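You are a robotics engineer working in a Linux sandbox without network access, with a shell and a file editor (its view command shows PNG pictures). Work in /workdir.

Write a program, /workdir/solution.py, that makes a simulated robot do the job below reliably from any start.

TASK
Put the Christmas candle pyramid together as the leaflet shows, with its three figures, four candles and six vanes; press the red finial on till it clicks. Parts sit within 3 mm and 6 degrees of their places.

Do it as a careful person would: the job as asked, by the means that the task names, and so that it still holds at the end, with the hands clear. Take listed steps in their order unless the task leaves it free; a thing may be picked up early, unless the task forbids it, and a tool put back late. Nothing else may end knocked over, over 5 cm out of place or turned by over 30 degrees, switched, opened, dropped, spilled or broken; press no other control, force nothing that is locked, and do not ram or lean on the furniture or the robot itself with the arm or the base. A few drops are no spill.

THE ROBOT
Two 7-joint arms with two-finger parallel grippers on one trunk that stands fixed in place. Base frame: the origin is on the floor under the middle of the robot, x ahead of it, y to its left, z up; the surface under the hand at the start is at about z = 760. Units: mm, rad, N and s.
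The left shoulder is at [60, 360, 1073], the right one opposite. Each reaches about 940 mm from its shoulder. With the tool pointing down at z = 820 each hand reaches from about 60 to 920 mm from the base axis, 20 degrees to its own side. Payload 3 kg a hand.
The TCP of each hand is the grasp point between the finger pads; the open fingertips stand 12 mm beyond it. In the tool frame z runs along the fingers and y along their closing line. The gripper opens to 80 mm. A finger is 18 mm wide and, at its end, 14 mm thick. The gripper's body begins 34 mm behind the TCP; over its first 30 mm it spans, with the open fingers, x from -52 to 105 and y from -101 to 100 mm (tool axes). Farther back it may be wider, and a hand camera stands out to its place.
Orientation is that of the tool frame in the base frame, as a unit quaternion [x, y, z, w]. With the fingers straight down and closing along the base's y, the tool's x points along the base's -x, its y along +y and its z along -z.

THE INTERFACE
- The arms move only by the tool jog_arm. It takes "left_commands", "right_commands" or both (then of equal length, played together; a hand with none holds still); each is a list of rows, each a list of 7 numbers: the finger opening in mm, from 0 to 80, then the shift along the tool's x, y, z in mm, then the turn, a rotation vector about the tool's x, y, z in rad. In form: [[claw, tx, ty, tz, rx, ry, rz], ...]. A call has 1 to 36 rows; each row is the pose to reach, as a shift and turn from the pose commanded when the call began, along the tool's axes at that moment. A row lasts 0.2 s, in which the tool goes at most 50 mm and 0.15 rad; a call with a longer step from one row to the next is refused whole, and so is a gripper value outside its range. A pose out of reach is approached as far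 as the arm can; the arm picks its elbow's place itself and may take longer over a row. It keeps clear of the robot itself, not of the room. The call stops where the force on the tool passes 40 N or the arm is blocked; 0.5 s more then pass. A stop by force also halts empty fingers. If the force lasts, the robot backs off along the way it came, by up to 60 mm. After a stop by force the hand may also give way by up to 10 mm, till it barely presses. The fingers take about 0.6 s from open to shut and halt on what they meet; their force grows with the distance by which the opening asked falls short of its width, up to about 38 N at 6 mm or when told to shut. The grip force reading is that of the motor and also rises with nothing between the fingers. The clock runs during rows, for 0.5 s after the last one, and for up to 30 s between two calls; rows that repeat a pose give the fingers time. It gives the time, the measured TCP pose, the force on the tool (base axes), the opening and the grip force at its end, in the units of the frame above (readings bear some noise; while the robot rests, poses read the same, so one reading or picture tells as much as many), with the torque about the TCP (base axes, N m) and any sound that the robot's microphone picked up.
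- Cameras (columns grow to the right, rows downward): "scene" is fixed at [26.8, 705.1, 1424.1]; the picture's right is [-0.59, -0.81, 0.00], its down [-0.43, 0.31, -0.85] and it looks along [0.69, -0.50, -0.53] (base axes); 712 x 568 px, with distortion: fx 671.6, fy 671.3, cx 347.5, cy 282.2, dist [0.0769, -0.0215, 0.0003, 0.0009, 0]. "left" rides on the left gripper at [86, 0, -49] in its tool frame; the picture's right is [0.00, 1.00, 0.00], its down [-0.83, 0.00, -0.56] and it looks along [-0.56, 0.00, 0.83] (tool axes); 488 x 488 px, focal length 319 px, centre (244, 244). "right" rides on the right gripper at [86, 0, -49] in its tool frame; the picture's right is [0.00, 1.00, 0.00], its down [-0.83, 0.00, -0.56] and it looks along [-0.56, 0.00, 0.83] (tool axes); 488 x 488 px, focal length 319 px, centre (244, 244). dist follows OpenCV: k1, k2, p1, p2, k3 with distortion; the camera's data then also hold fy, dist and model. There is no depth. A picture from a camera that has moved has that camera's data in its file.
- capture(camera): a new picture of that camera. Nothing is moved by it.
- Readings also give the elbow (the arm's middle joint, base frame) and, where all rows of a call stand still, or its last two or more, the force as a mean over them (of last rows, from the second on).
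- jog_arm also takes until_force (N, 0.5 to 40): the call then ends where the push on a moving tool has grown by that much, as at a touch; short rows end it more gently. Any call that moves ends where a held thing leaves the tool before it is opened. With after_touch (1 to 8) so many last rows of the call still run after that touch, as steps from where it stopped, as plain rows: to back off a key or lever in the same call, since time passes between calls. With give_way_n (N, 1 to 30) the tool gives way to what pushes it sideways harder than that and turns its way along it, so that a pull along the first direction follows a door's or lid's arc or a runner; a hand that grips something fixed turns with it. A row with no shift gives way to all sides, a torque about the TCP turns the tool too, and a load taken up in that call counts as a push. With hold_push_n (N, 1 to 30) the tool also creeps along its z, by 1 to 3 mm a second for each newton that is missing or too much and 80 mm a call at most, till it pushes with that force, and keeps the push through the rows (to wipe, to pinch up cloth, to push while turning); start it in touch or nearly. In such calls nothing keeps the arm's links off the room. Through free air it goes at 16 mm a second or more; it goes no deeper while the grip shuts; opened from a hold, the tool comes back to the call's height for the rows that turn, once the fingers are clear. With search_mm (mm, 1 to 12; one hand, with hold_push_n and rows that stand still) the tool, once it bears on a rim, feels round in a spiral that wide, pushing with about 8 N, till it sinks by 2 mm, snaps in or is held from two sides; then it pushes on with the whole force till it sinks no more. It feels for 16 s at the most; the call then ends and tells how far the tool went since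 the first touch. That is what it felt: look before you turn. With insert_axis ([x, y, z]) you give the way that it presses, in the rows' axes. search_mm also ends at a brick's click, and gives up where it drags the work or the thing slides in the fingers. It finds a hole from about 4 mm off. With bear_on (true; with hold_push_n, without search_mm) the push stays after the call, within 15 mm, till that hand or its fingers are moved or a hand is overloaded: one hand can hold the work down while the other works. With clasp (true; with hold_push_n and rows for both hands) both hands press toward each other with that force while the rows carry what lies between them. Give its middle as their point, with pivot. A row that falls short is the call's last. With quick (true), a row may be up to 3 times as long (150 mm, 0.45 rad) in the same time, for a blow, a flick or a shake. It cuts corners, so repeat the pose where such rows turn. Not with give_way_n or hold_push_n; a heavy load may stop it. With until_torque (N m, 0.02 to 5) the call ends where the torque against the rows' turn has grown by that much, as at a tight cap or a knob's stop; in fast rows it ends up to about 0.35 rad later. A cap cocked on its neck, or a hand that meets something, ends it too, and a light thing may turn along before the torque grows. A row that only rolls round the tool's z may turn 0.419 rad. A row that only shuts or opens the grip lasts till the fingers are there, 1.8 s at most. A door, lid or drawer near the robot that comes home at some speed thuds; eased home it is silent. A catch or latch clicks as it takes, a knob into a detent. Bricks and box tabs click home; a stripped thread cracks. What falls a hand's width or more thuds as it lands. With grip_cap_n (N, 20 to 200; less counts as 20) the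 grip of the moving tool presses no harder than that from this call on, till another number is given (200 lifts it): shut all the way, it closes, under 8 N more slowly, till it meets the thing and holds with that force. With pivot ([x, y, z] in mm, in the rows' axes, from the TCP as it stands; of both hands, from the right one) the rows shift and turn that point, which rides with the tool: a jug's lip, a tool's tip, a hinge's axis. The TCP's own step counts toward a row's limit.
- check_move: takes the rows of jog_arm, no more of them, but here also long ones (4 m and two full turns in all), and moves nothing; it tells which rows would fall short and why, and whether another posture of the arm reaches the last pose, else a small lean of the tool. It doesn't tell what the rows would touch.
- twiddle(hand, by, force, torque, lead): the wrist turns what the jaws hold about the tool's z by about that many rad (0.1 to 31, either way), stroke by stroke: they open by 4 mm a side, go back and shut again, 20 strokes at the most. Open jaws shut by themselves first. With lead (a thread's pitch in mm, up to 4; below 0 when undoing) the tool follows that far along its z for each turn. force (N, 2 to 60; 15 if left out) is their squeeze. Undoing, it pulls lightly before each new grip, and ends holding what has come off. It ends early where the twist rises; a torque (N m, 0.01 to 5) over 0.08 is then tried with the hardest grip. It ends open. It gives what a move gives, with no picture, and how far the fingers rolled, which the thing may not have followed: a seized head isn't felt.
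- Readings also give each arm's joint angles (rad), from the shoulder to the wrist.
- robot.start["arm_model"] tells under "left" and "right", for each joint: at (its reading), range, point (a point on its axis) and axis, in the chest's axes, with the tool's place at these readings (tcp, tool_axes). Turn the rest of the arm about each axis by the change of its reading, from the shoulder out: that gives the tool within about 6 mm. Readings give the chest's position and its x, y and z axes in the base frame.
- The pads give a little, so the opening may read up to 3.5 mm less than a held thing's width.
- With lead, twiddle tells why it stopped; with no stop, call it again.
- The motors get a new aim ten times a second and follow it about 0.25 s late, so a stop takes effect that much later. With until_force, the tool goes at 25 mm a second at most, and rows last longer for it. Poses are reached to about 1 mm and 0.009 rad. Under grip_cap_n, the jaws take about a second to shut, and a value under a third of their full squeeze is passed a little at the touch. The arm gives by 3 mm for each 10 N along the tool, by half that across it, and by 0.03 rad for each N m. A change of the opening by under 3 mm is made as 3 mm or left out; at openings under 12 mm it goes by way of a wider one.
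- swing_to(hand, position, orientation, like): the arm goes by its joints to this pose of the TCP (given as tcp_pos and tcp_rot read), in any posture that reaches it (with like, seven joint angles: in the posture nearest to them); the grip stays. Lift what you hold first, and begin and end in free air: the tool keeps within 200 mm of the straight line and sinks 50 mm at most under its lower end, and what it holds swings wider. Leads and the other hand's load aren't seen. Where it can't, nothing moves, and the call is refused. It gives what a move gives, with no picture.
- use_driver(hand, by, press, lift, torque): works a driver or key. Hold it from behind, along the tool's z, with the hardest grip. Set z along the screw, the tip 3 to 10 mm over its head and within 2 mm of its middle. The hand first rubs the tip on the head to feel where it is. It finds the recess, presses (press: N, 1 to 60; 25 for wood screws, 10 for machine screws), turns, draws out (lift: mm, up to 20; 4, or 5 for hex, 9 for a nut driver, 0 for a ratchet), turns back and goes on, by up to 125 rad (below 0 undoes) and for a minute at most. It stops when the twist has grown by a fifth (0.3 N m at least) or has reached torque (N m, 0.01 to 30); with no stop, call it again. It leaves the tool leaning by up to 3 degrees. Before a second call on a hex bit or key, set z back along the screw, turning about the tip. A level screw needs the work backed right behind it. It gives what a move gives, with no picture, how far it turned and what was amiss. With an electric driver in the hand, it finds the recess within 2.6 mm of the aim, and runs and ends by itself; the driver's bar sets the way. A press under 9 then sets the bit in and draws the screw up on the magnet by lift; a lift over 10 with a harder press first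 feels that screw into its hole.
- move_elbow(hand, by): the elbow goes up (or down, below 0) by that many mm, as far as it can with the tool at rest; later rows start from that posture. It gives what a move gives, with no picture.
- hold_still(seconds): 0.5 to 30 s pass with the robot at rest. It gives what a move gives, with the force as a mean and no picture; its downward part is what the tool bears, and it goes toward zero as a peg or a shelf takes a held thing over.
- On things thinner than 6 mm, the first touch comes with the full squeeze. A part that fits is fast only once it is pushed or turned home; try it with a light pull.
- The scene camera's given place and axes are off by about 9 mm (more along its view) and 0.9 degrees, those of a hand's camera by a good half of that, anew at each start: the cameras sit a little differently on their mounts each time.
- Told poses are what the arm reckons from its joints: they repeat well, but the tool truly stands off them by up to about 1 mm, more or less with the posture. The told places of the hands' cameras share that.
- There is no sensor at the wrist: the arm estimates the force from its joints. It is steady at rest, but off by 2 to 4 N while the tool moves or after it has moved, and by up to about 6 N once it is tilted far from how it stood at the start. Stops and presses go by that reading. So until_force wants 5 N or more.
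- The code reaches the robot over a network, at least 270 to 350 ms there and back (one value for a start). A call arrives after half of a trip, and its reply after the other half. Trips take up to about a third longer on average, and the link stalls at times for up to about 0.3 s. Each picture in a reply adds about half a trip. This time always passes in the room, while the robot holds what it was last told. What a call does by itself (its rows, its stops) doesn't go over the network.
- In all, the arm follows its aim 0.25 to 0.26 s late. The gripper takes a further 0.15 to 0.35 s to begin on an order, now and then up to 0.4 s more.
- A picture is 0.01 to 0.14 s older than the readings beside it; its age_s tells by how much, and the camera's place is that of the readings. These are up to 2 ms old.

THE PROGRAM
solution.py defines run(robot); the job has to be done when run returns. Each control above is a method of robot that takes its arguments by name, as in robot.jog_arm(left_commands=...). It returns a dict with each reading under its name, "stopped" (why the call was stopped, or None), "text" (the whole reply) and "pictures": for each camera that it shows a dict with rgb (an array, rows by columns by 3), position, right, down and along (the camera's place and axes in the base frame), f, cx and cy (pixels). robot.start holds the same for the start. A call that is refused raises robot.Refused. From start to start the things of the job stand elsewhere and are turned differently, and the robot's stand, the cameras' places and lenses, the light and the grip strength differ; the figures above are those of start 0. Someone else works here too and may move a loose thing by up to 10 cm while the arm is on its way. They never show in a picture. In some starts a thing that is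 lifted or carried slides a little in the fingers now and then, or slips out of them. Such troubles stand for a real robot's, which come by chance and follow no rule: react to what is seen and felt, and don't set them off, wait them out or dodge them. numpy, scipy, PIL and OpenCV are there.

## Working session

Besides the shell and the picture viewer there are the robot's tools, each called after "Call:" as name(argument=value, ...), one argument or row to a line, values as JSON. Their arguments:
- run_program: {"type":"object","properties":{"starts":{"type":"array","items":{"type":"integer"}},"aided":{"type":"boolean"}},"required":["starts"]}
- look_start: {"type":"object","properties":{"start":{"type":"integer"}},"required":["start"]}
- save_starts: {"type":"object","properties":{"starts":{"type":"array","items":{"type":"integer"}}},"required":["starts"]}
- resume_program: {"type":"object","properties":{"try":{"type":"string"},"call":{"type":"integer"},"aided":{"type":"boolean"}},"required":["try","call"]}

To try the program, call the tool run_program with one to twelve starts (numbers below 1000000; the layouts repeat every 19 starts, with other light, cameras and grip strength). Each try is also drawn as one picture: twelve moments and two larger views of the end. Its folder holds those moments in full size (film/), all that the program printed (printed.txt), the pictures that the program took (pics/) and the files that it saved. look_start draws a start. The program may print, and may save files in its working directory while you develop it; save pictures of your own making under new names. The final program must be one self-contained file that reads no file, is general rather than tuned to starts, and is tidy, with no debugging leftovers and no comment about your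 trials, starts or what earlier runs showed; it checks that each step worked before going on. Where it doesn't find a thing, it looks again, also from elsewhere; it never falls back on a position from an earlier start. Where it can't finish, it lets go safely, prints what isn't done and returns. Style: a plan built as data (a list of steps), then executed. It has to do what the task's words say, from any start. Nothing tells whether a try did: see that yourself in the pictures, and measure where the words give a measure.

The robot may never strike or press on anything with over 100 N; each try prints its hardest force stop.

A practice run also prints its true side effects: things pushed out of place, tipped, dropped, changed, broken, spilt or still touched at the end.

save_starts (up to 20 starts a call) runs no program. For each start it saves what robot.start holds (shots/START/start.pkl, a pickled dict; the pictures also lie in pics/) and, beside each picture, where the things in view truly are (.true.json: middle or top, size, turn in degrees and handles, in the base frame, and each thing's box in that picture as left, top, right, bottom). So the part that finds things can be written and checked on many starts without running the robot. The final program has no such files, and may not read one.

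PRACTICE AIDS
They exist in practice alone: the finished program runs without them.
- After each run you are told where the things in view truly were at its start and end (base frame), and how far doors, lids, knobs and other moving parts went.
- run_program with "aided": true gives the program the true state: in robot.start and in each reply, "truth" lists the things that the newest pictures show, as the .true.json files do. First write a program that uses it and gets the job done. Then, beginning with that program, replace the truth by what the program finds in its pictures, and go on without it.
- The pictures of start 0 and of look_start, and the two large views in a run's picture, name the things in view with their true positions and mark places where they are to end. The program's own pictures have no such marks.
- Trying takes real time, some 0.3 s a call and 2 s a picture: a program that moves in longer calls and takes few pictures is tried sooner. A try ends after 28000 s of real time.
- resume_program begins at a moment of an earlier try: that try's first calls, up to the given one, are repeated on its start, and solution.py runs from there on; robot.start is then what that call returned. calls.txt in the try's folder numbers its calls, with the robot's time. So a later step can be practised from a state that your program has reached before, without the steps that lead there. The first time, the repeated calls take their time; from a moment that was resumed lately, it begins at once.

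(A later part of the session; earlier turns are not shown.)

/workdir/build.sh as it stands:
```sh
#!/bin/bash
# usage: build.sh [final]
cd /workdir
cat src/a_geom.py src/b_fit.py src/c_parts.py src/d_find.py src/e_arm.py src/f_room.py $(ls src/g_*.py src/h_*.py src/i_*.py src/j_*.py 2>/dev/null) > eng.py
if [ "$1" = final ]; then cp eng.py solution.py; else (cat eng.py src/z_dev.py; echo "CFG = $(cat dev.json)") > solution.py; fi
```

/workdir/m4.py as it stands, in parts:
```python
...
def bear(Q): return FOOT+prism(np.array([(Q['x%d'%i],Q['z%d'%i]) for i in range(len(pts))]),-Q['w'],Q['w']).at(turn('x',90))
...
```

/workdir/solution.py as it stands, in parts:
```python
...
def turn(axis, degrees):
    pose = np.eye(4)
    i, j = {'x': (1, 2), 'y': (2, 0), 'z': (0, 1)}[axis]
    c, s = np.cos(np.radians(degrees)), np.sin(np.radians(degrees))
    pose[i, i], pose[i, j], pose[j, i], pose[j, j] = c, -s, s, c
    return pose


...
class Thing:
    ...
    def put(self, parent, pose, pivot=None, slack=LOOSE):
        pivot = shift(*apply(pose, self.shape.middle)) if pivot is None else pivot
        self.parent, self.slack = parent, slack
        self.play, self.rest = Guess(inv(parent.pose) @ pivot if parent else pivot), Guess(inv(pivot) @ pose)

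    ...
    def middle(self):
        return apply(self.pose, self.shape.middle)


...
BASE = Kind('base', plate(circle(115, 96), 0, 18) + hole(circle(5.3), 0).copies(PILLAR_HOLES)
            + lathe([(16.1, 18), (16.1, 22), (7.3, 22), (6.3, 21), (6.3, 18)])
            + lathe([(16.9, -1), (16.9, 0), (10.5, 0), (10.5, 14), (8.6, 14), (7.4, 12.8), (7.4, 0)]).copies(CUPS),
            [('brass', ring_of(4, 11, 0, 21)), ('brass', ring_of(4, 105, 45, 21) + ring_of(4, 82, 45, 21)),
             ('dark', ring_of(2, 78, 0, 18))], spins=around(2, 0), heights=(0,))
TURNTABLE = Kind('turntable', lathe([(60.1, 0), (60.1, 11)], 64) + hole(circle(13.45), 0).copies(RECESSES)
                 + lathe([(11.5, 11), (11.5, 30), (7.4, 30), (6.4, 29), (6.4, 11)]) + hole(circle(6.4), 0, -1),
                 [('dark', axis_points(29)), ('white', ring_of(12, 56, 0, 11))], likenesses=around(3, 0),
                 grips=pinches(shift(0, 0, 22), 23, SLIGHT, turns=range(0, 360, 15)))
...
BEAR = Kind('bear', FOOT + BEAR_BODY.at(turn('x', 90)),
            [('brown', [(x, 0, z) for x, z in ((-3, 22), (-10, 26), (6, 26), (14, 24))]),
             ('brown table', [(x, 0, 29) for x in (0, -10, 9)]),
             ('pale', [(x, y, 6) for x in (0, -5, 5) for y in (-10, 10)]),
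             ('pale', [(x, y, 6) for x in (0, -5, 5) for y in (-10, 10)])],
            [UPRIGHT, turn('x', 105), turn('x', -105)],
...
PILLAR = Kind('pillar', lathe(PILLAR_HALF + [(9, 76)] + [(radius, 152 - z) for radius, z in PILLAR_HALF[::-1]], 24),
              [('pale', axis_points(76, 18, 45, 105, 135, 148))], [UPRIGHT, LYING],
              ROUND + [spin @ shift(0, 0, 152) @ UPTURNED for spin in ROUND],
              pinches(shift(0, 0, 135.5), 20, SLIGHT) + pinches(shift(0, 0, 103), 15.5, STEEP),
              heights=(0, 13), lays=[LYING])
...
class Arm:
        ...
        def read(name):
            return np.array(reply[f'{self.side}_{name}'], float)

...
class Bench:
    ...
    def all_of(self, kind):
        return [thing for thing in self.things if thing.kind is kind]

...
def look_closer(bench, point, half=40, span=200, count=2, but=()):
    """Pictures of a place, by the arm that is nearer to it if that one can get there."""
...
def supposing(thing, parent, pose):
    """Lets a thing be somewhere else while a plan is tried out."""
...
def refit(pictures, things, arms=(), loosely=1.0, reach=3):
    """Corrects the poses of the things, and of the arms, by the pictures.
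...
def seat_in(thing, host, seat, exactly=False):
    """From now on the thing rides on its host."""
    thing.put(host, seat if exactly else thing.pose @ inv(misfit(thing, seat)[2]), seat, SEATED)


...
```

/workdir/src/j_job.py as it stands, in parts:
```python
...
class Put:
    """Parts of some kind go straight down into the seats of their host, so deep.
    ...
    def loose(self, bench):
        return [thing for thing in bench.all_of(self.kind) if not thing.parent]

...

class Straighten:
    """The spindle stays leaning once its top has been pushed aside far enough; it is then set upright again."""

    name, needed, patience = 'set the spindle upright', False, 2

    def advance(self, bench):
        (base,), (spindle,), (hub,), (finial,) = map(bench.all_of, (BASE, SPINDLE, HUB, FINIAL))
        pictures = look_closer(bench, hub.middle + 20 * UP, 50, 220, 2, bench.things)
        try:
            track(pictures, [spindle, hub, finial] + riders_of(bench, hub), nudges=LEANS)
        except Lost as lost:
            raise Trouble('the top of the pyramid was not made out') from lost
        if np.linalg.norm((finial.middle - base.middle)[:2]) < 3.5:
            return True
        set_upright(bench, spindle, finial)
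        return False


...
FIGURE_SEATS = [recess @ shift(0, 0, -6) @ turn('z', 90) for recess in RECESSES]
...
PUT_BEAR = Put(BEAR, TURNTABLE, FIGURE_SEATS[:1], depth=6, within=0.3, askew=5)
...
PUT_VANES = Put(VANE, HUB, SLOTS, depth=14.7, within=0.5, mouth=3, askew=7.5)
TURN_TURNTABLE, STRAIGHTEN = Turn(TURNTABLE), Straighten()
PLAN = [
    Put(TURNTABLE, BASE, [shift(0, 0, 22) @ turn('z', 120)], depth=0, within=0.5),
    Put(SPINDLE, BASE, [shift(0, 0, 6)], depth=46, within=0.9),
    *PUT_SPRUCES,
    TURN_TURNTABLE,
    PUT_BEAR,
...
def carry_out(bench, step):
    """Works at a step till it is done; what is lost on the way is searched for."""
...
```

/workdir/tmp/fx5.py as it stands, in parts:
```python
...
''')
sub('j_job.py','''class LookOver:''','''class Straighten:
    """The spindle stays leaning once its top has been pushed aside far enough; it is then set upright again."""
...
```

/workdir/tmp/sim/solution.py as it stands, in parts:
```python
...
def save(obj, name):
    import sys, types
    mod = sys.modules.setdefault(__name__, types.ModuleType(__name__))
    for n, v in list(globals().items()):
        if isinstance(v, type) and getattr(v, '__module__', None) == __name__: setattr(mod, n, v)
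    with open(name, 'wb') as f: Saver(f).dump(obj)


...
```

View /workdir/tmp/ends.png

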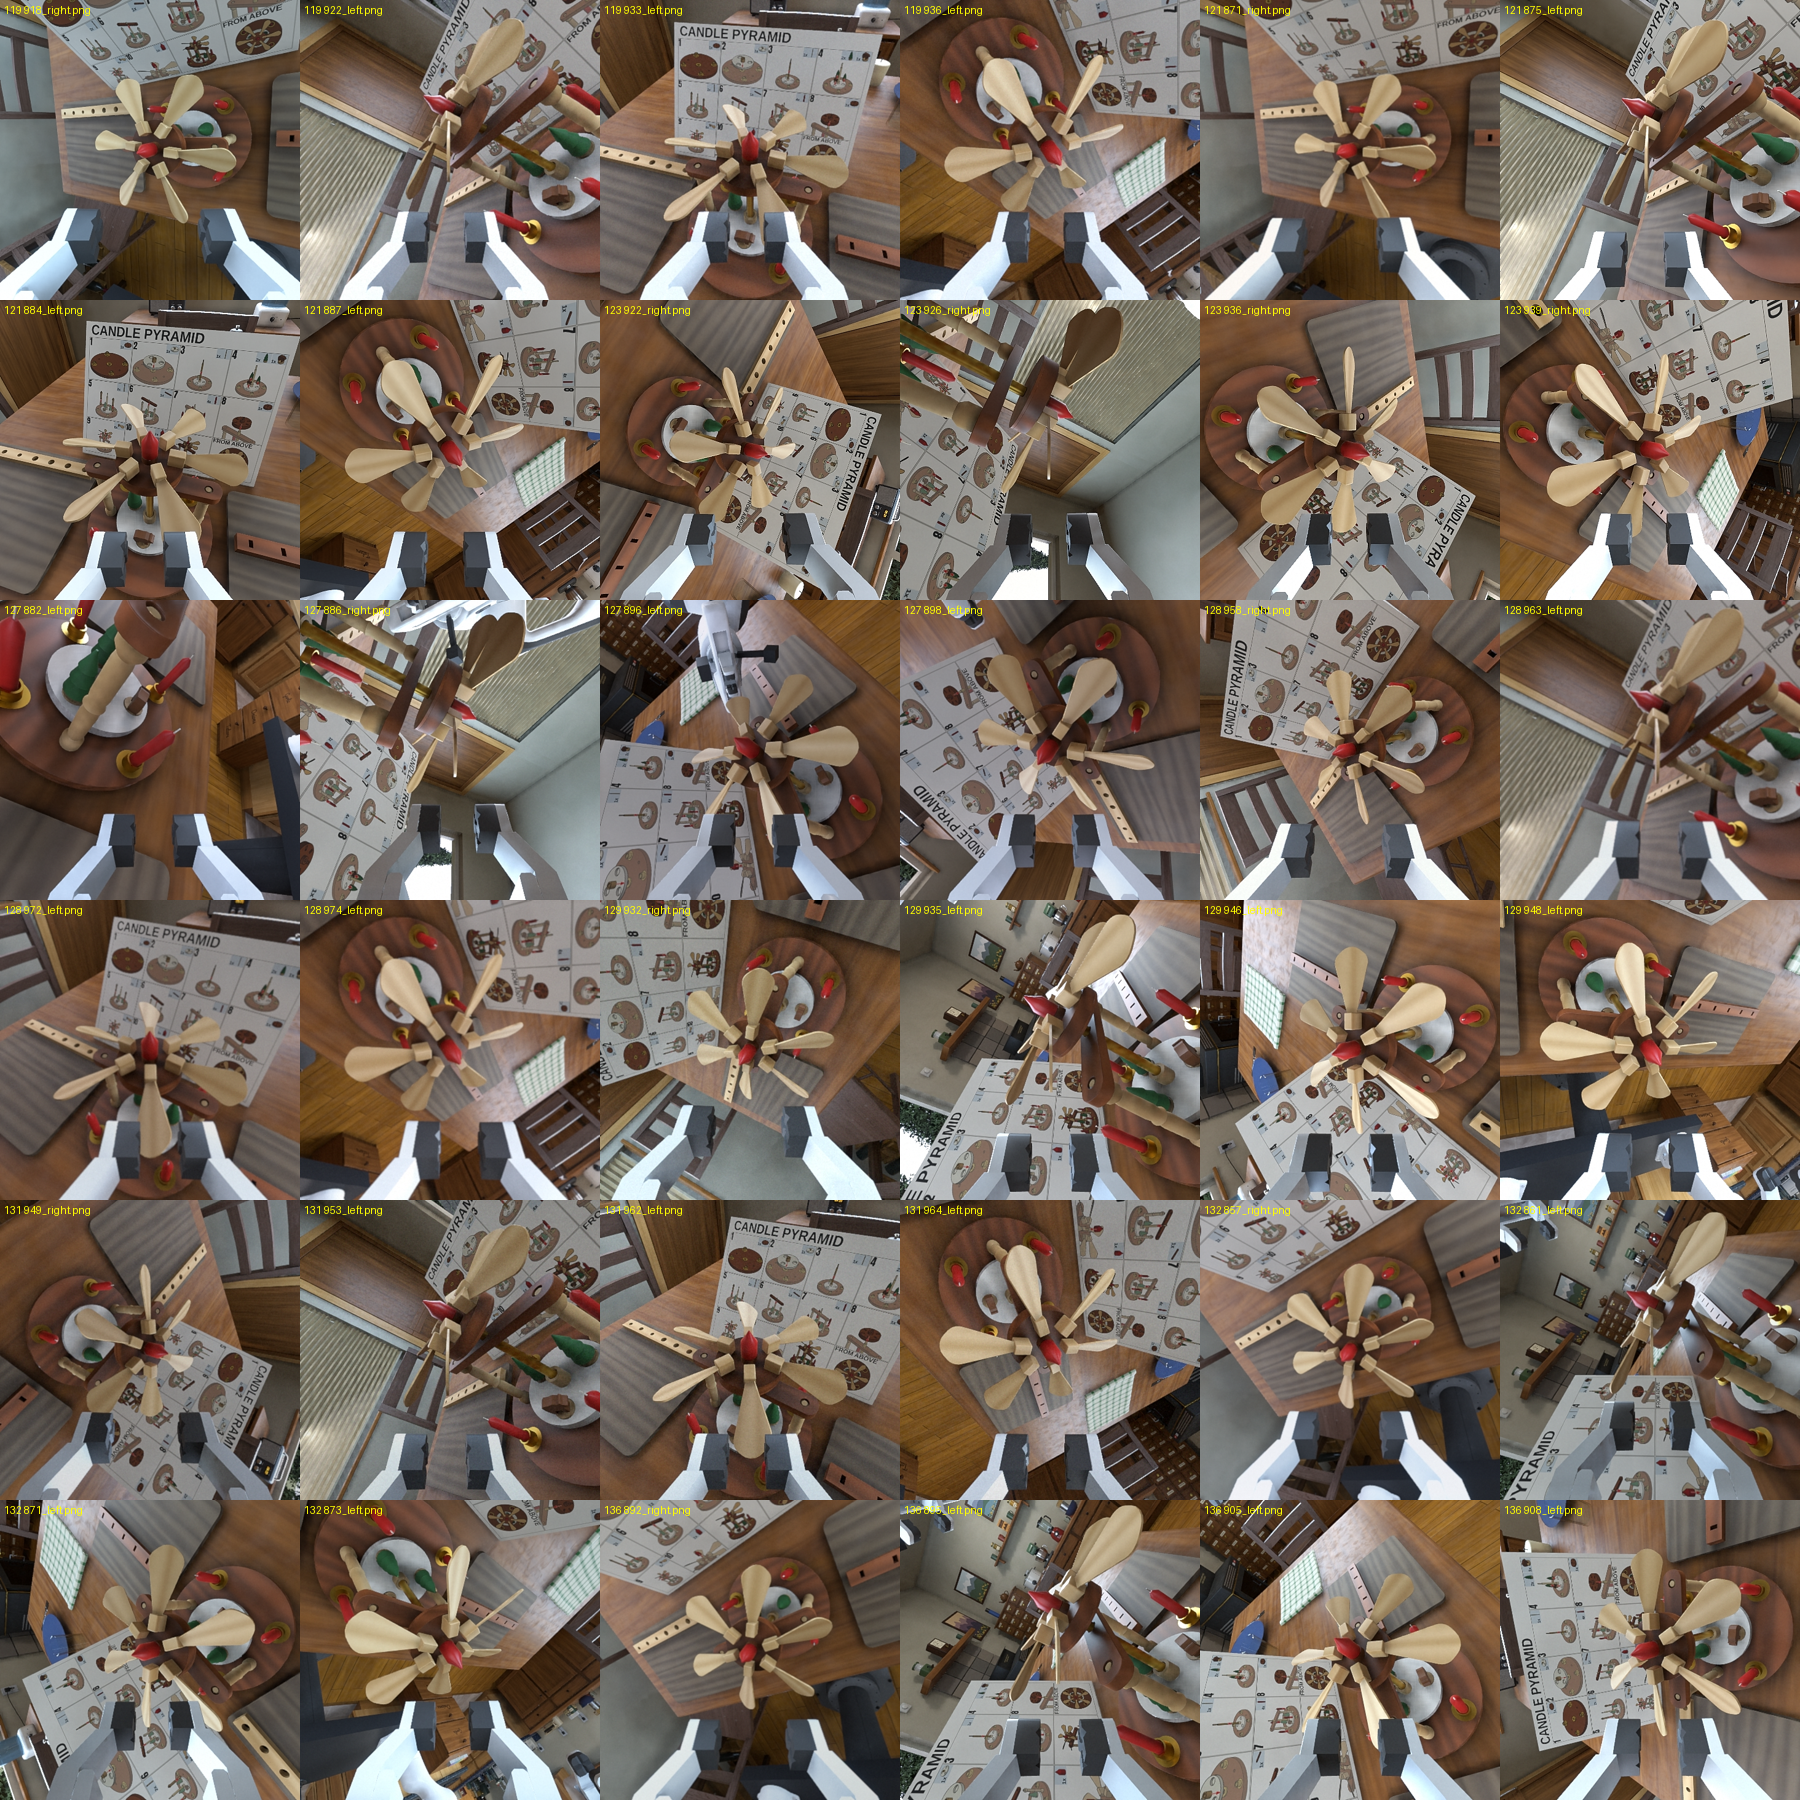

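```bash
cd /workdir; grep -n "^def close_in" -A46 solution.py | cut -c1-170; grep -n "^def pick" -A36 solution.py | cut -c1-170;  grep -n "^def refit" -A22 solution.py | cut -c1-170; grep -n "^def agreement" -A12 solution.py | cut -c1-170; grep -n "^def look_closer" -A14 solution.py | cut -c1-170; cat tmp/pc.py; ls runs/040_start136/pics | head -5; python - <<'E'
from PIL import Image, ImageDraw
import glob,os
def sheet(s,lo,hi,out,n=8,sz=240):
    fs=sorted([f for f in glob.glob(f'runs/040_start{s}/pics/*.png') if lo<=int(os.path.basename(f).split('_')[0])<=hi], key=lambda f:int(os.path.basename(f).split('_')[0]))
    W=Image.new('RGB',(n*sz,((len(fs)+n-1)//n)*sz))
    for i,f in enumerate(fs):
        im=Image.open(f).convert('RGB').resize((sz,sz)); ImageDraw.Draw(im).text((4,4),os.path.basename(f),fill='yellow'); W.paste(im,((i%n)*sz,(i//n)*sz))
    W.save(out)
sheet(122,84,128,'tmp/s122.png')
sheet(136,170,290,'tmp/s136.png')
E
```

```text
1979:def close_in(bench, hold, offset, helpers=()):
1980-    """Brings the open hand from the gate round the thing, steering by pictures, and shuts it."""
1981-    arm, thing, grip = hold.arm, hold.thing, hold.grip
1982-    if arm.opening > hold.opening + 8:
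1983-        bench.clear_off(arm)
1984-        arm.go(opening=hold.opening)
1985-    bench.travel(arm, *hold.gate)
1986-    pictures, away = [bench.look(helper) for helper in helpers], unit(hold.gate[0][:3, 3] - hold.tool[:3, 3])
1987-    for back in (22, 0):
1988-        pictures.append(bench.look(arm))
1989-        track(pictures, [thing], [arm] if helpers else [])
1990-        tool = thing.pose @ offset
1991-        if distance(tool, hold.tool) > 7 or angle_between(tool, hold.tool) > 10:
1992-            arm.line((hold.gate[0], 10))
1993-            check_racks(bench, pictures)
1994-            raise Trouble(f'the {thing.kind.name} lies otherwise than planned for')
1995-        arm.go((shift(*back * away) @ tool, 9 if back else 5), opening=hold.opening, **{} if back else {'until_force': 10})
1996-    short = distance(arm.pose, tool)
1997-    if short < 4:
1998-        arm.go(opening=0.0)
1999-    if short >= 4 or not max(0.7, grip.width - 4.5) < arm.width < grip.span + 3:
2000-        width = arm.width
2001-        let_go(hold)
2002-        check_racks(bench, pictures)
2003-        raise Trouble(f'the fingers stopped {short:.0f} mm short and {width:.0f} mm wide at the {thing.kind.name}')
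2004-    arm.held = thing
2005-    thing.put(arm, arm.pose @ inv(grip.settled), arm.pose, IN_HAND)
2006-
2007-
2008-def check_hold(bench, arm, nudges=()):
2009-    track([bench.look(arm)], [arm.held], nudges=list(nudges) + SLIDES)
2010-
2011-
2012-def pick(bench, hold):
2013-    arm = hold.arm
2014-    make_room(bench, hold)
2015-    close_in(bench, hold, inv(hold.thing.pose) @ hold.tool)
2016-    arm.line((shift(*hold.above[:3, 3] - hold.tool[:3, 3]) @ arm.pose, 4), (hold.outlet[0], 12))
2017-    check_hold(bench, arm, [inv(hold.grip.pose) @ hold.grip.settled])
2018-
2019-
2020-def let_go(hold):
2021-    """Opens the hand and draws it back to the gate."""
2022-    arm, away = hold.arm, hold.gate[0][:3, 3] - hold.tool[:3, 3]
2023-    arm.held = None
2024-    arm.line((shift(*12 * unit(away)) @ arm.pose, 5), (shift(*away) @ arm.pose, 12), opening=hold.opening)
2025-
1717:def pickings(bench, things, count):
1718-    """Each arm's holds on each of the things: with their usual grips, or with the best from so many random tool poses."""
1719-    for thing, arm in itertools.product(things, bench.arms):
1720-        holds = functools.partial(Holds, bench.bodies([thing]), arm, thing, [thing.pose], penalties=6 * buried(bench, thing))
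1721-        if not count:
1722-            yield holds(thing.kind.grips)
1723-        elif not socketed(bench, thing):
1724-            tools = slants(thing, count)
1725-            tools = tools[within_reach(arm.side, tools)]
1726-            tools = tools[Space(bench.bodies([thing])).screen(tools, 14, 1)][:12000]
1727-            grips = [grip for k in range(0, len(tools), 200) for grip in rough_grips(thing, tools[k:k + 200])]
1728-            found = list(itertools.islice(best_holds([holds(grips, spins=[np.eye(4)])], 20), 8)) if grips else []
1729-            if found:
1730-                yield holds([hold.grip for hold in found], spins=[np.eye(4)])
1731-
1732-
1733-def choose_any(bench, things):
1734-    """The best hold for just picking one of the things up; the harder that is, the more grips are tried."""
1735-    return next((hold for count, limit in ((0, 6), (40000, 10), (0, 30), (400000, 30))
1736-                 for hold in best_holds(list(pickings(bench, things, count)), limit)), None)
1737-
1738-
1739-def search(ways, limit=30.0):
1740-    """The cheapest of some ways, each as sources, meetings (or None) and targets; it checks as little as it can.
1741-
1742-    Gives its cost and the holds for picking the thing up, for handing it over (or None) and for putting it in."""
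1743-
1744-    def cheapest(source, meetings, target):
1745-        first, last = source.costs.min(1), target.costs.min(1)
1746-        if meetings is None:
1747-            return (first + last).min(), (first + last).argmin(), (first + last).argmin()
1748-        totals = first[:, None] + meetings.costs + last
1749-        return totals.min(), *np.unravel_index(totals.argmin(), totals.shape)
1750-
1751-    queue = [(0.0, k) for k in range(len(ways))] + [(limit, -1)]
1752-    while queue[0][0] < limit and sum(len(meetings.checked) for _, meetings, _ in ways if meetings) < 250:
1753-        k = heapq.heappop(queue)[1]
--
2012:def pick(bench, hold):
2013-    arm = hold.arm
2014-    make_room(bench, hold)
2015-    close_in(bench, hold, inv(hold.thing.pose) @ hold.tool)
2016-    arm.line((shift(*hold.above[:3, 3] - hold.tool[:3, 3]) @ arm.pose, 4), (hold.outlet[0], 12))
2017-    check_hold(bench, arm, [inv(hold.grip.pose) @ hold.grip.settled])
2018-
2019-
2020-def let_go(hold):
2021-    """Opens the hand and draws it back to the gate."""
2022-    arm, away = hold.arm, hold.gate[0][:3, 3] - hold.tool[:3, 3]
2023-    arm.held = None
2024-    arm.line((shift(*12 * unit(away)) @ arm.pose, 5), (shift(*away) @ arm.pose, 12), opening=hold.opening)
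2025-
2026-
2027-def hand_over(bench, give, take):
2028-    offset = inv(give.pose) @ take.tool
2029-    make_room(bench, give)
2030-    bench.travel(give.arm, give.tool, give.joints)
2031-    close_in(bench, take, offset, [give.arm])
2032-    let_go(give)
2033-    check_hold(bench, take.arm)
2034-
2035-
2036-def misfit(thing, seat):
2037-    """How far a thing is from a seat, in mm and degrees, and the spin of it that fits best."""
2038-    spin = min(thing.kind.spins, key=lambda spin: angle_between(thing.pose, seat @ spin))
2039-    if thing.kind.round:
2040-        spin = spin @ turn('z', yaw_of(inv(seat @ spin) @ thing.pose))
2041-    return distance(thing.pose, seat @ spin), angle_between(thing.pose, seat @ spin), spin
2042-
2043-
2044-def shortfall(thing, seat):
2045-    """How far a thing is from home; it can't sink into its seat or shift much there, so its height counts most."""
2046-    gap, _, spin = misfit(thing, seat)
2047-    return max(thing.middle[2] - apply(seat @ spin, thing.shape.middle)[2], gap / 2)
2048-
1915:def refit(pictures, things, arms=(), loosely=1.0, reach=3):
1916-    """Corrects the poses of the things, and of the arms, by the pictures.
1917-
1918-    Tells how well the first thing agrees with them, along with those of the others that sit on it."""
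1919-    free = [thing.play.trust(np.multiply(thing.slack, loosely if thing is things[0] else 1)) for thing in things]
1920-    free += [arm.chain[0].trust((0.6, 0.1)) for arm in arms]
1921-    fit(sightings_of(pictures, things), [each for each in (10, 8, 6, 4, 3, 2, 1.5, 1.5) if each <= reach])
1922-    for guess in free:
1923-        guess.trust(None)
1924-    return agreement(pictures, [thing for thing in things if things[0] in (thing, thing.parent)])
1925-
1926-
1927-def track(pictures, things, arms=(), nudges=()):
1928-    """Refits the first of the things, which may have moved a little, e.g. by one of the nudges; else it is lost."""
1929-    guesses, same = [thing.play for thing in things] + [arm.chain[0] for arm in arms], np.eye(4)
1930-    before, start, results = [guess.pose for guess in guesses], things[0].pose, []
1931-    for loosely, reach, nudge in [(1, 3, same), (1, 6, same), (3, 10, same)] + [(2, 10, nudge) for nudge in nudges]:
1932-        for guess, pose in zip(guesses, [before[0] @ nudge] + before[1:]):
1933-            guess.pose = pose
1934-        share = refit(pictures, things, arms, loosely, reach)
1935-        share -= min(0.05, 0.03 * (nudge is not same) + apart(things[0].kind, start, things[0].pose) / 200)
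1936-        results.append((share, [guess.pose for guess in guesses]))
1937-        if len(results) > 1 and max(result[0] for result in results) > 0.7:
1897:def agreement(pictures, things):
1898-    """The share of the things' edges that the pictures bear out; inner edges that don't show count for little."""
1899-    found, sought = 0.0, 10.0
1900-    for picture, shape, chain in sightings_of(pictures, things):
1901-        _, pixels, normals = visible_edges(picture, shape, chain)
1902-        if len(pixels):
1903-            offset, clear = edge_offsets(picture, pixels, normals, 1.5)
1904-            matched = clear * np.exp(-(offset / 1.1) ** 2)
1905-            inner = picture.sample([pixels + 4 * normals, pixels - 4 * normals], outline_mask(picture, [(shape, chain)])).all(0)
1906-            found, sought = found + matched.sum(), sought + np.where(inner, 0.3 + 0.7 * matched, 1).sum()
1907-    return found / sought
1908-
1909-
1387:def look_closer(bench, point, half=40, span=200, count=2, but=()):
1388-    """Pictures of a place, by the arm that is nearer to it if that one can get there."""
1389-    arms = sorted(bench.arms, key=lambda arm: (bool(arm.held), np.linalg.norm(point - SHOULDER * mirror(arm.side)[:3])))
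1390-    for arm in arms:
1391-        with contextlib.suppress(Trouble):
1392-            return bench.look_round(arm, square_round(point, half), span, count, but)
1393-    return []
1394-
1395-
1396-def sweep(bench, pictures, arm, spots):
1397-    """Looks at each of the spots, from where it has not been seen yet."""
1398-    for spot in spots:
1399-        with contextlib.suppress(Trouble):
1400-            earlier = [picture.pose for picture in pictures if picture.shows(spot, 450)]
1401-            bench.watch(arm, square_round(spot, 80), 300, earlier[-4:], elevation=55 - (spot[2] - TABLE) / 4)
"""python tmp/pc.py RUN:call ... : the picture taken at each call -> tmp/a.png"""
import sys,json,glob,os,cv2,numpy as np
def pics(run):
    caps=[int(l.split()[0]) for l in open(f'runs/{run}/calls.txt') if l.split() and l.split()[0].isdigit() and 'capture' in l]
    fs=sorted(glob.glob(f'runs/{run}/pics/*.png'),key=lambda f:int(os.path.basename(f).split('_')[0]))
    fs=[f for f in fs if not os.path.basename(f).startswith('000')]
    return dict(zip(caps[::-1],fs[::-1]))
if __name__=='__main__':
    T=[]
    for a in sys.argv[1:]:
        run,c=a.split(':'); P=pics(run); c=min(P,key=lambda k:abs(k-int(c)))
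        im=cv2.imread(P[c]); im=(255*(im/255.)**.8).astype('u1'); cv2.putText(im,'%s %d'%(run[-2:],c),(4,18),0,.6,(0,255,255),2); T.append(im)
    cols=4; T+=[T[0]*0]*(-len(T)%cols); cv2.imwrite('tmp/a.png',np.vstack([np.hstack(T[i:i+cols]) for i in range(0,len(T),cols)]))
000_left.json
000_left.png
000_right.json
000_right.png
000_scene.json
```

View /workdir/tmp/s122.png

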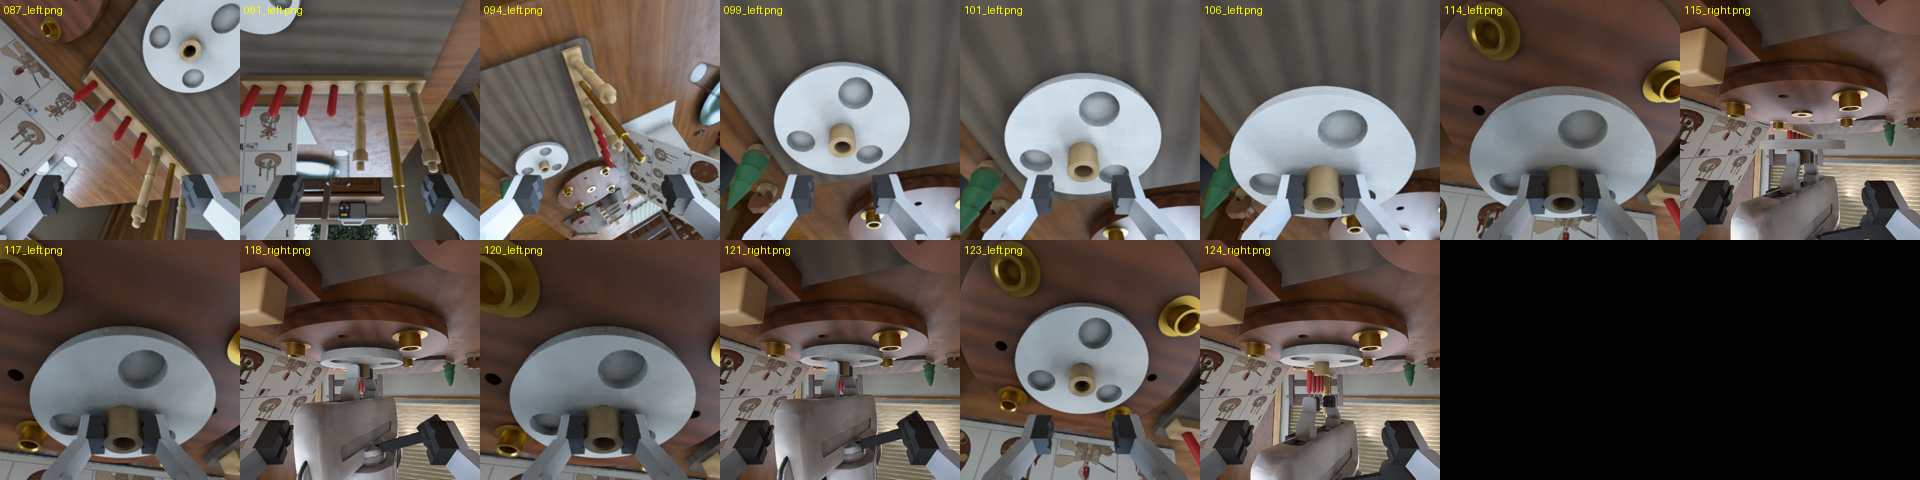

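View /workdir/tmp/s136.png

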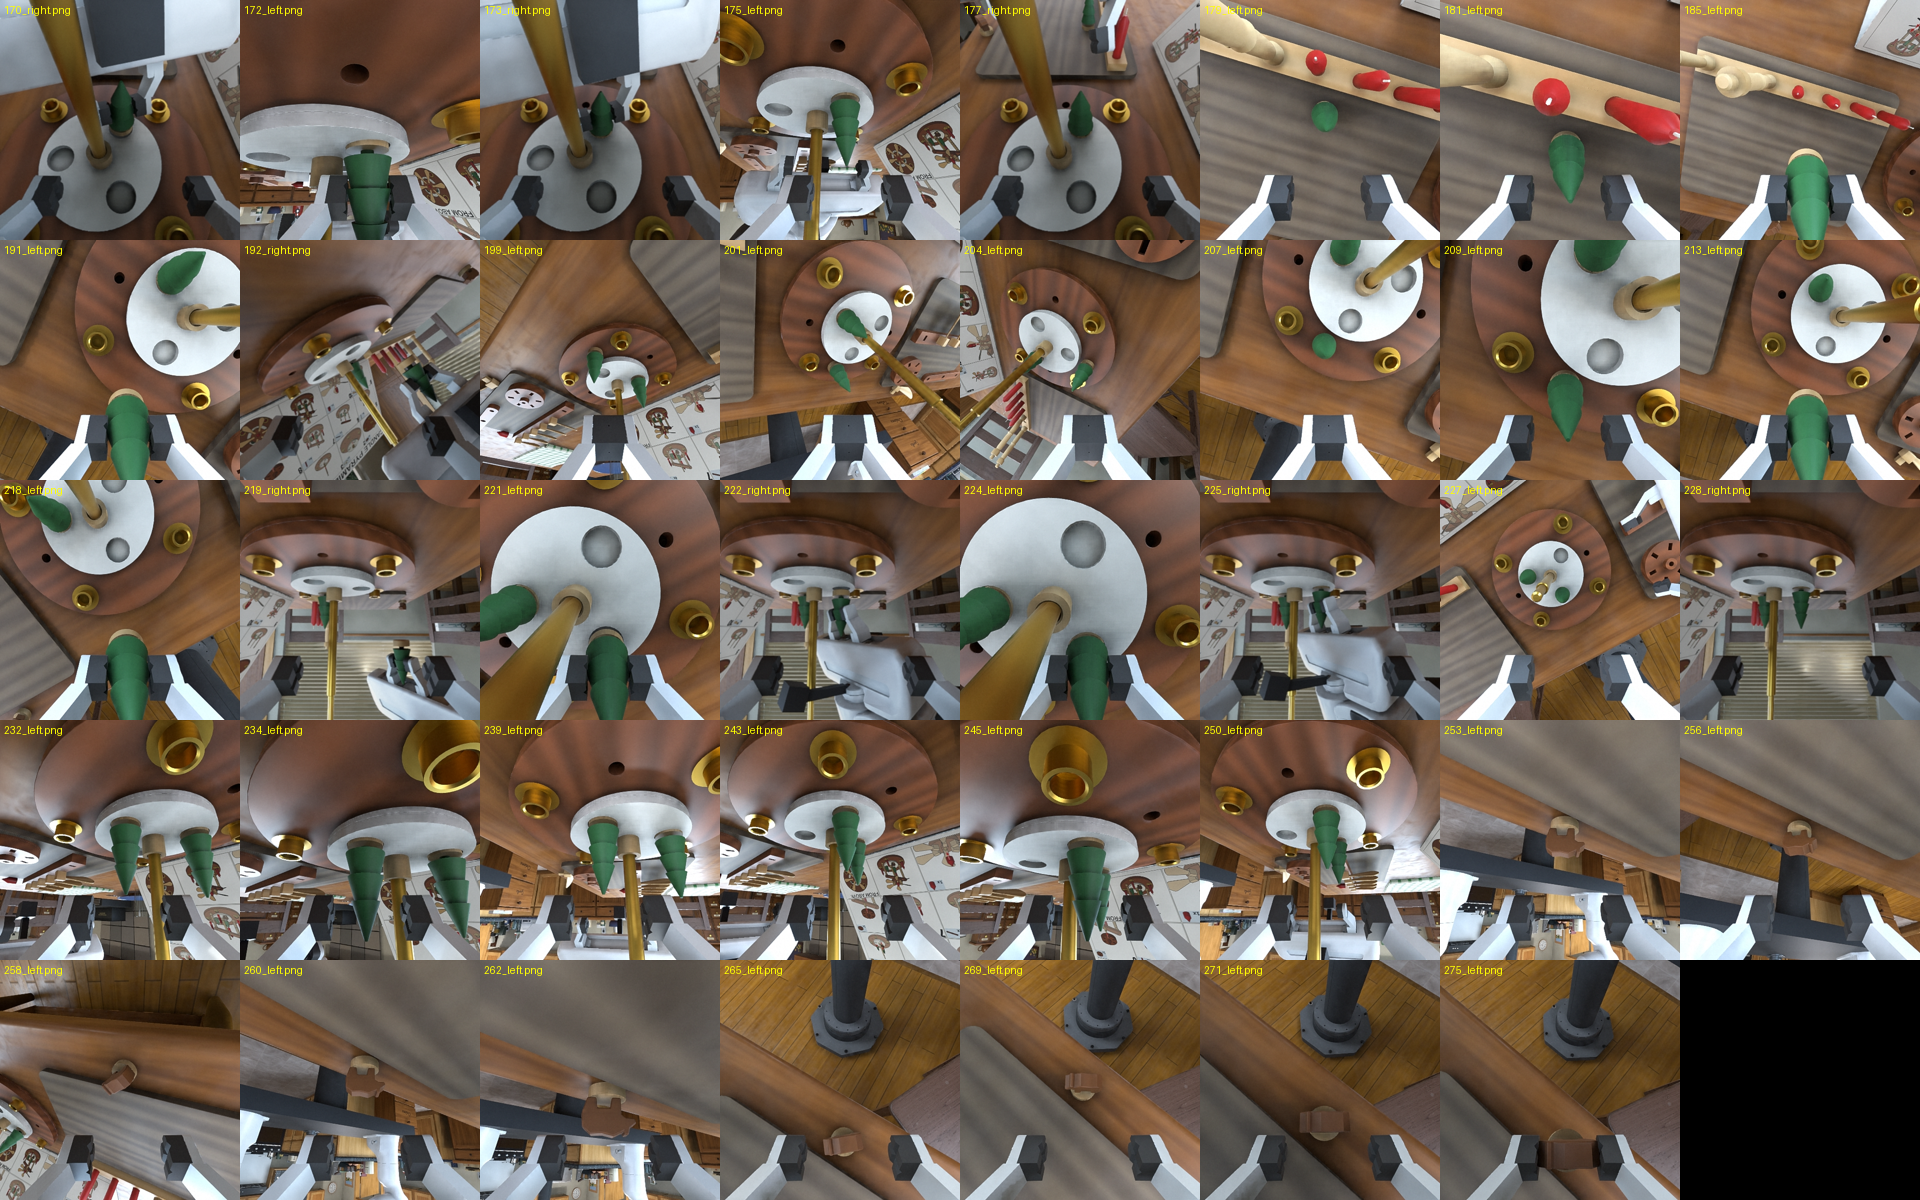

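```bash
cd /workdir; cp -r src tmp/src_040; grep -n "^def supposing" -B1 -A12 solution.py | cut -c1-170; grep -n "    def put(self" -A12 solution.py | cut -c1-170; grep -n "^def seat_in" -A8 solution.py | cut -c1-170; grep -n "^def sightings_of" -A12 solution.py | cut -c1-170; grep -n "def look_round" -A16 solution.py | cut -c1-170
python - <<'E'
def s(f,a,b):
    t=open('src/'+f).read(); assert t.count(a)==1,(f,a,t.count(a)); open('src/'+f,'w').write(t.replace(a,b))
s('j_job.py','''class Straighten:
''','''class CheckFacing:
    """The bear's head and tail are best told apart on the white turntable; the wrong way round, it counts as loose."""

    name, needed, patience = 'check which way the bear faces', False, 1

    def advance(self, bench):
        (bear,) = bench.all_of(BEAR)
        pictures = look_closer(bench, bear.middle, 30, 170, 3, [bear])
        poses, shares = (bear.pose, bear.pose @ turn('z', 180)), []
        for pose in poses:
            with supposing(bear, bear.parent, pose):
                shares.append(refit(pictures, [bear], reach=6))
        if shares[1] > shares[0] + 0.05:
            bear.put(None, poses[1])
        return True


class Straighten:
''')
s('j_job.py','''    TURN_TURNTABLE,
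    PUT_BEAR,
    *[Put(PILLAR''','''    TURN_TURNTABLE,
    PUT_BEAR,
    CheckFacing(),
    PUT_BEAR,
    *[Put(PILLAR''')
E
./build.sh final; cp solution.py tmp/final_c.py
python - <<'E'
t=open('/workdir/solution.py').read()
t=t.replace("        if shares[1] > shares[0] + 0.05:\n","        print('facing', len(pictures), np.round(shares, 3))\n        if shares[1] > shares[0] + 0.05:\n")
t+='''

class Mislead:
    name, needed, patience = 'mislead', False, 1
    def advance(self, bench):
        (bear,) = bench.all_of(BEAR)
        if bench.all_of(BASE)[0].middle[1] > 70:
            print('misled')
            bear.put(None, bear.pose @ turn('z', 180))
        return True
PLAN[:] = PLAN[:5] + [Mislead()] + PLAN[5:8] + [CheckFacing()]
'''
open('/workdir/solution.py','w').write(t)
E
python -c "import solution; print([s.name for s in solution.PLAN])"
```

```text
1854-@contextlib.contextmanager
1855:def supposing(thing, parent, pose):
1856-    """Lets a thing be somewhere else while a plan is tried out."""
1857-    before = dict(vars(thing))
1858-    thing.put(parent, pose)
1859-    try:
1860-        yield
1861-    finally:
1862-        vars(thing).update(before)
1863-
1864-
1865-def ways_down(bench, thing):
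1866-    """Ways to set a held thing down, each unlike those before."""
1867-    for lay in thing.kind.lays:
433:    def put(self, parent, pose, pivot=None, slack=LOOSE):
434-        pivot = shift(*apply(pose, self.shape.middle)) if pivot is None else pivot
435-        self.parent, self.slack = parent, slack
436-        self.play, self.rest = Guess(inv(parent.pose) @ pivot if parent else pivot), Guess(inv(pivot) @ pose)
437-
438-    @property
439-    def chain(self):
440-        return (self.parent.chain if self.parent else []) + [self.play, self.rest]
441-
442-    @property
443-    def pose(self):
444-        return chained(self.chain)
445-
2050:def seat_in(thing, host, seat, exactly=False):
2051-    """From now on the thing rides on its host."""
2052-    thing.put(host, seat if exactly else thing.pose @ inv(misfit(thing, seat)[2]), seat, SEATED)
2053-
2054-
2055-def push_till_click(arm):
2056-    """Pushes straight down, harder and harder, but no farther than a snap goes."""
2057-    start = arm.pose
2058-    for depth in (9, 13, 18, 24, 32):
1910:def sightings_of(pictures, things):
1911-    return [(picture, shape, chain) for picture in pictures for shape, chain in picture.covers
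1912-            if any(chain[-1] is thing.rest for thing in things)]
1913-
1914-
1915-def refit(pictures, things, arms=(), loosely=1.0, reach=3):
1916-    """Corrects the poses of the things, and of the arms, by the pictures.
1917-
1918-    Tells how well the first thing agrees with them, along with those of the others that sit on it."""
1919-    free = [thing.play.trust(np.multiply(thing.slack, loosely if thing is things[0] else 1)) for thing in things]
1920-    free += [arm.chain[0].trust((0.6, 0.1)) for arm in arms]
1921-    fit(sightings_of(pictures, things), [each for each in (10, 8, 6, 4, 3, 2, 1.5, 1.5) if each <= reach])
1922-    for guess in free:
1293:    def look_round(self, arm, points, span, count, but=(), elevation=50.0):
1294-        pictures = []
1295-        for _ in range(count):
1296-            self.watch(arm, points, span, [picture.pose for picture in pictures], but=but, elevation=elevation)
1297-            pictures.append(self.look(arm))
1298-        return pictures
1299-
1300-
1301-# ---------------------------------------------------------------- calibrating the cameras and surveying the table
1302-
1303-NEAR, FAR = 535, 1030
1304-LEFT_KIT = [(TURNTABLE, 1), (CANDLE, 4), (PILLAR, 2), (SPINDLE, 1), (SPRUCE, 2), (BEAR, 1)]
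1305-LEFT_SPOTS = [(620, 100, 0), (650, 260, 0), (650, 420, 0), (760, 460, 0), (850, 400, 90), (850, 380, 90), (850, 250, 40)]
1306-RIGHT_SPOTS = [(620, -100, 0), (650, -260, 0), (650, -420, 0), (760, -470, 0), (880, -400, 0), (880, -230, 0),
1307-               (760, -300, 0), (760, -200, 0)]
1308-WHOLE_HALF = [(x, y, TABLE) for x, y in ((630, -60), (630, -280), (630, -500), (850, -500), (850, -300), (850, -120))]
1309-RIGHT_KIT = [(HUB, 1), (BEAM, 1), (VANE, 6), (FINIAL, 1)]
['put a turntable on the base', 'put a spindle on the base', 'put a spruce on the turntable', 'put a spruce on the turntable', 'turn the turntable as drawn', 'mislead', 'put a bear on the turntable', 'check which way the bear faces', 'put a bear on the turntable', 'check which way the bear faces']
```

```bash
cd /workdir; python - <<'E'
def s(f,a,b):
    t=open('src/'+f).read(); assert t.count(a)==1,(f,a,t.count(a)); open('src/'+f,'w').write(t.replace(a,b))
s('j_job.py','''        poses, shares = (bear.pose, bear.pose @ turn('z', 180)), []
        for pose in poses:
            with supposing(bear, bear.parent, pose):
                shares.append(refit(pictures, [bear], reach=6))
        if shares[1] > shares[0] + 0.05:
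            bear.put(None, poses[1])
''','''        before, shares, poses = bear.play.pose, [], []
        for degrees in (0, 180):
            bear.play.pose = before @ turn('z', degrees)
            shares.append(refit(pictures, [bear], loosely=2, reach=6))
            poses.append(bear.pose)
        bear.play.pose = before
        if shares[1] > shares[0] + 0.05:
            bear.put(None, poses[1])
''')
E
./build.sh final; cp solution.py tmp/final_c.py
python - <<'E'
t=open('/workdir/solution.py').read()
t=t.replace("        if shares[1] > shares[0] + 0.05:\n","        print('facing', len(pictures), np.round(shares, 3))\n        if shares[1] > shares[0] + 0.05:\n")
t+='''

import os as _os
_t0, _fit, _run = _os.times().elapsed, fit, run
def fit(*a, **k):
    if _os.times().elapsed - _t0 > 1020:
        raise RuntimeError('out of test time')
    return _fit(*a, **k)
WRONG = Put(BEAR, TURNTABLE, [FIGURE_SEATS[0] @ turn('z', 180)], depth=6, within=0.3, askew=5)
class Mislead:
    name, needed, patience = 'mislead', False, 1
    def advance(self, bench):
        (bear,), (host,) = bench.all_of(BEAR), bench.all_of(TURNTABLE)
        if bench.all_of(BASE)[0].middle[1] > 70:
            carry_out(bench, WRONG)
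            seat_in(bear, host, host.pose @ FIGURE_SEATS[0], True)
            print('seated the wrong way round on purpose')
        return True
PLAN[:] = PLAN[:5] + [Mislead()] + PLAN[5:8] + [CheckFacing()]
def run(robot):
    _run(robot)
    raise RuntimeError('end of the shortened test')
'''
open('/workdir/solution.py','w').write(t)
E
python -c "import solution; print([s.name for s in solution.PLAN])"
```

```text
['put a turntable on the base', 'put a spindle on the base', 'put a spruce on the turntable', 'put a spruce on the turntable', 'turn the turntable as drawn', 'mislead', 'put a bear on the turntable', 'check which way the bear faces', 'put a bear on the turntable', 'check which way the bear faces']
```

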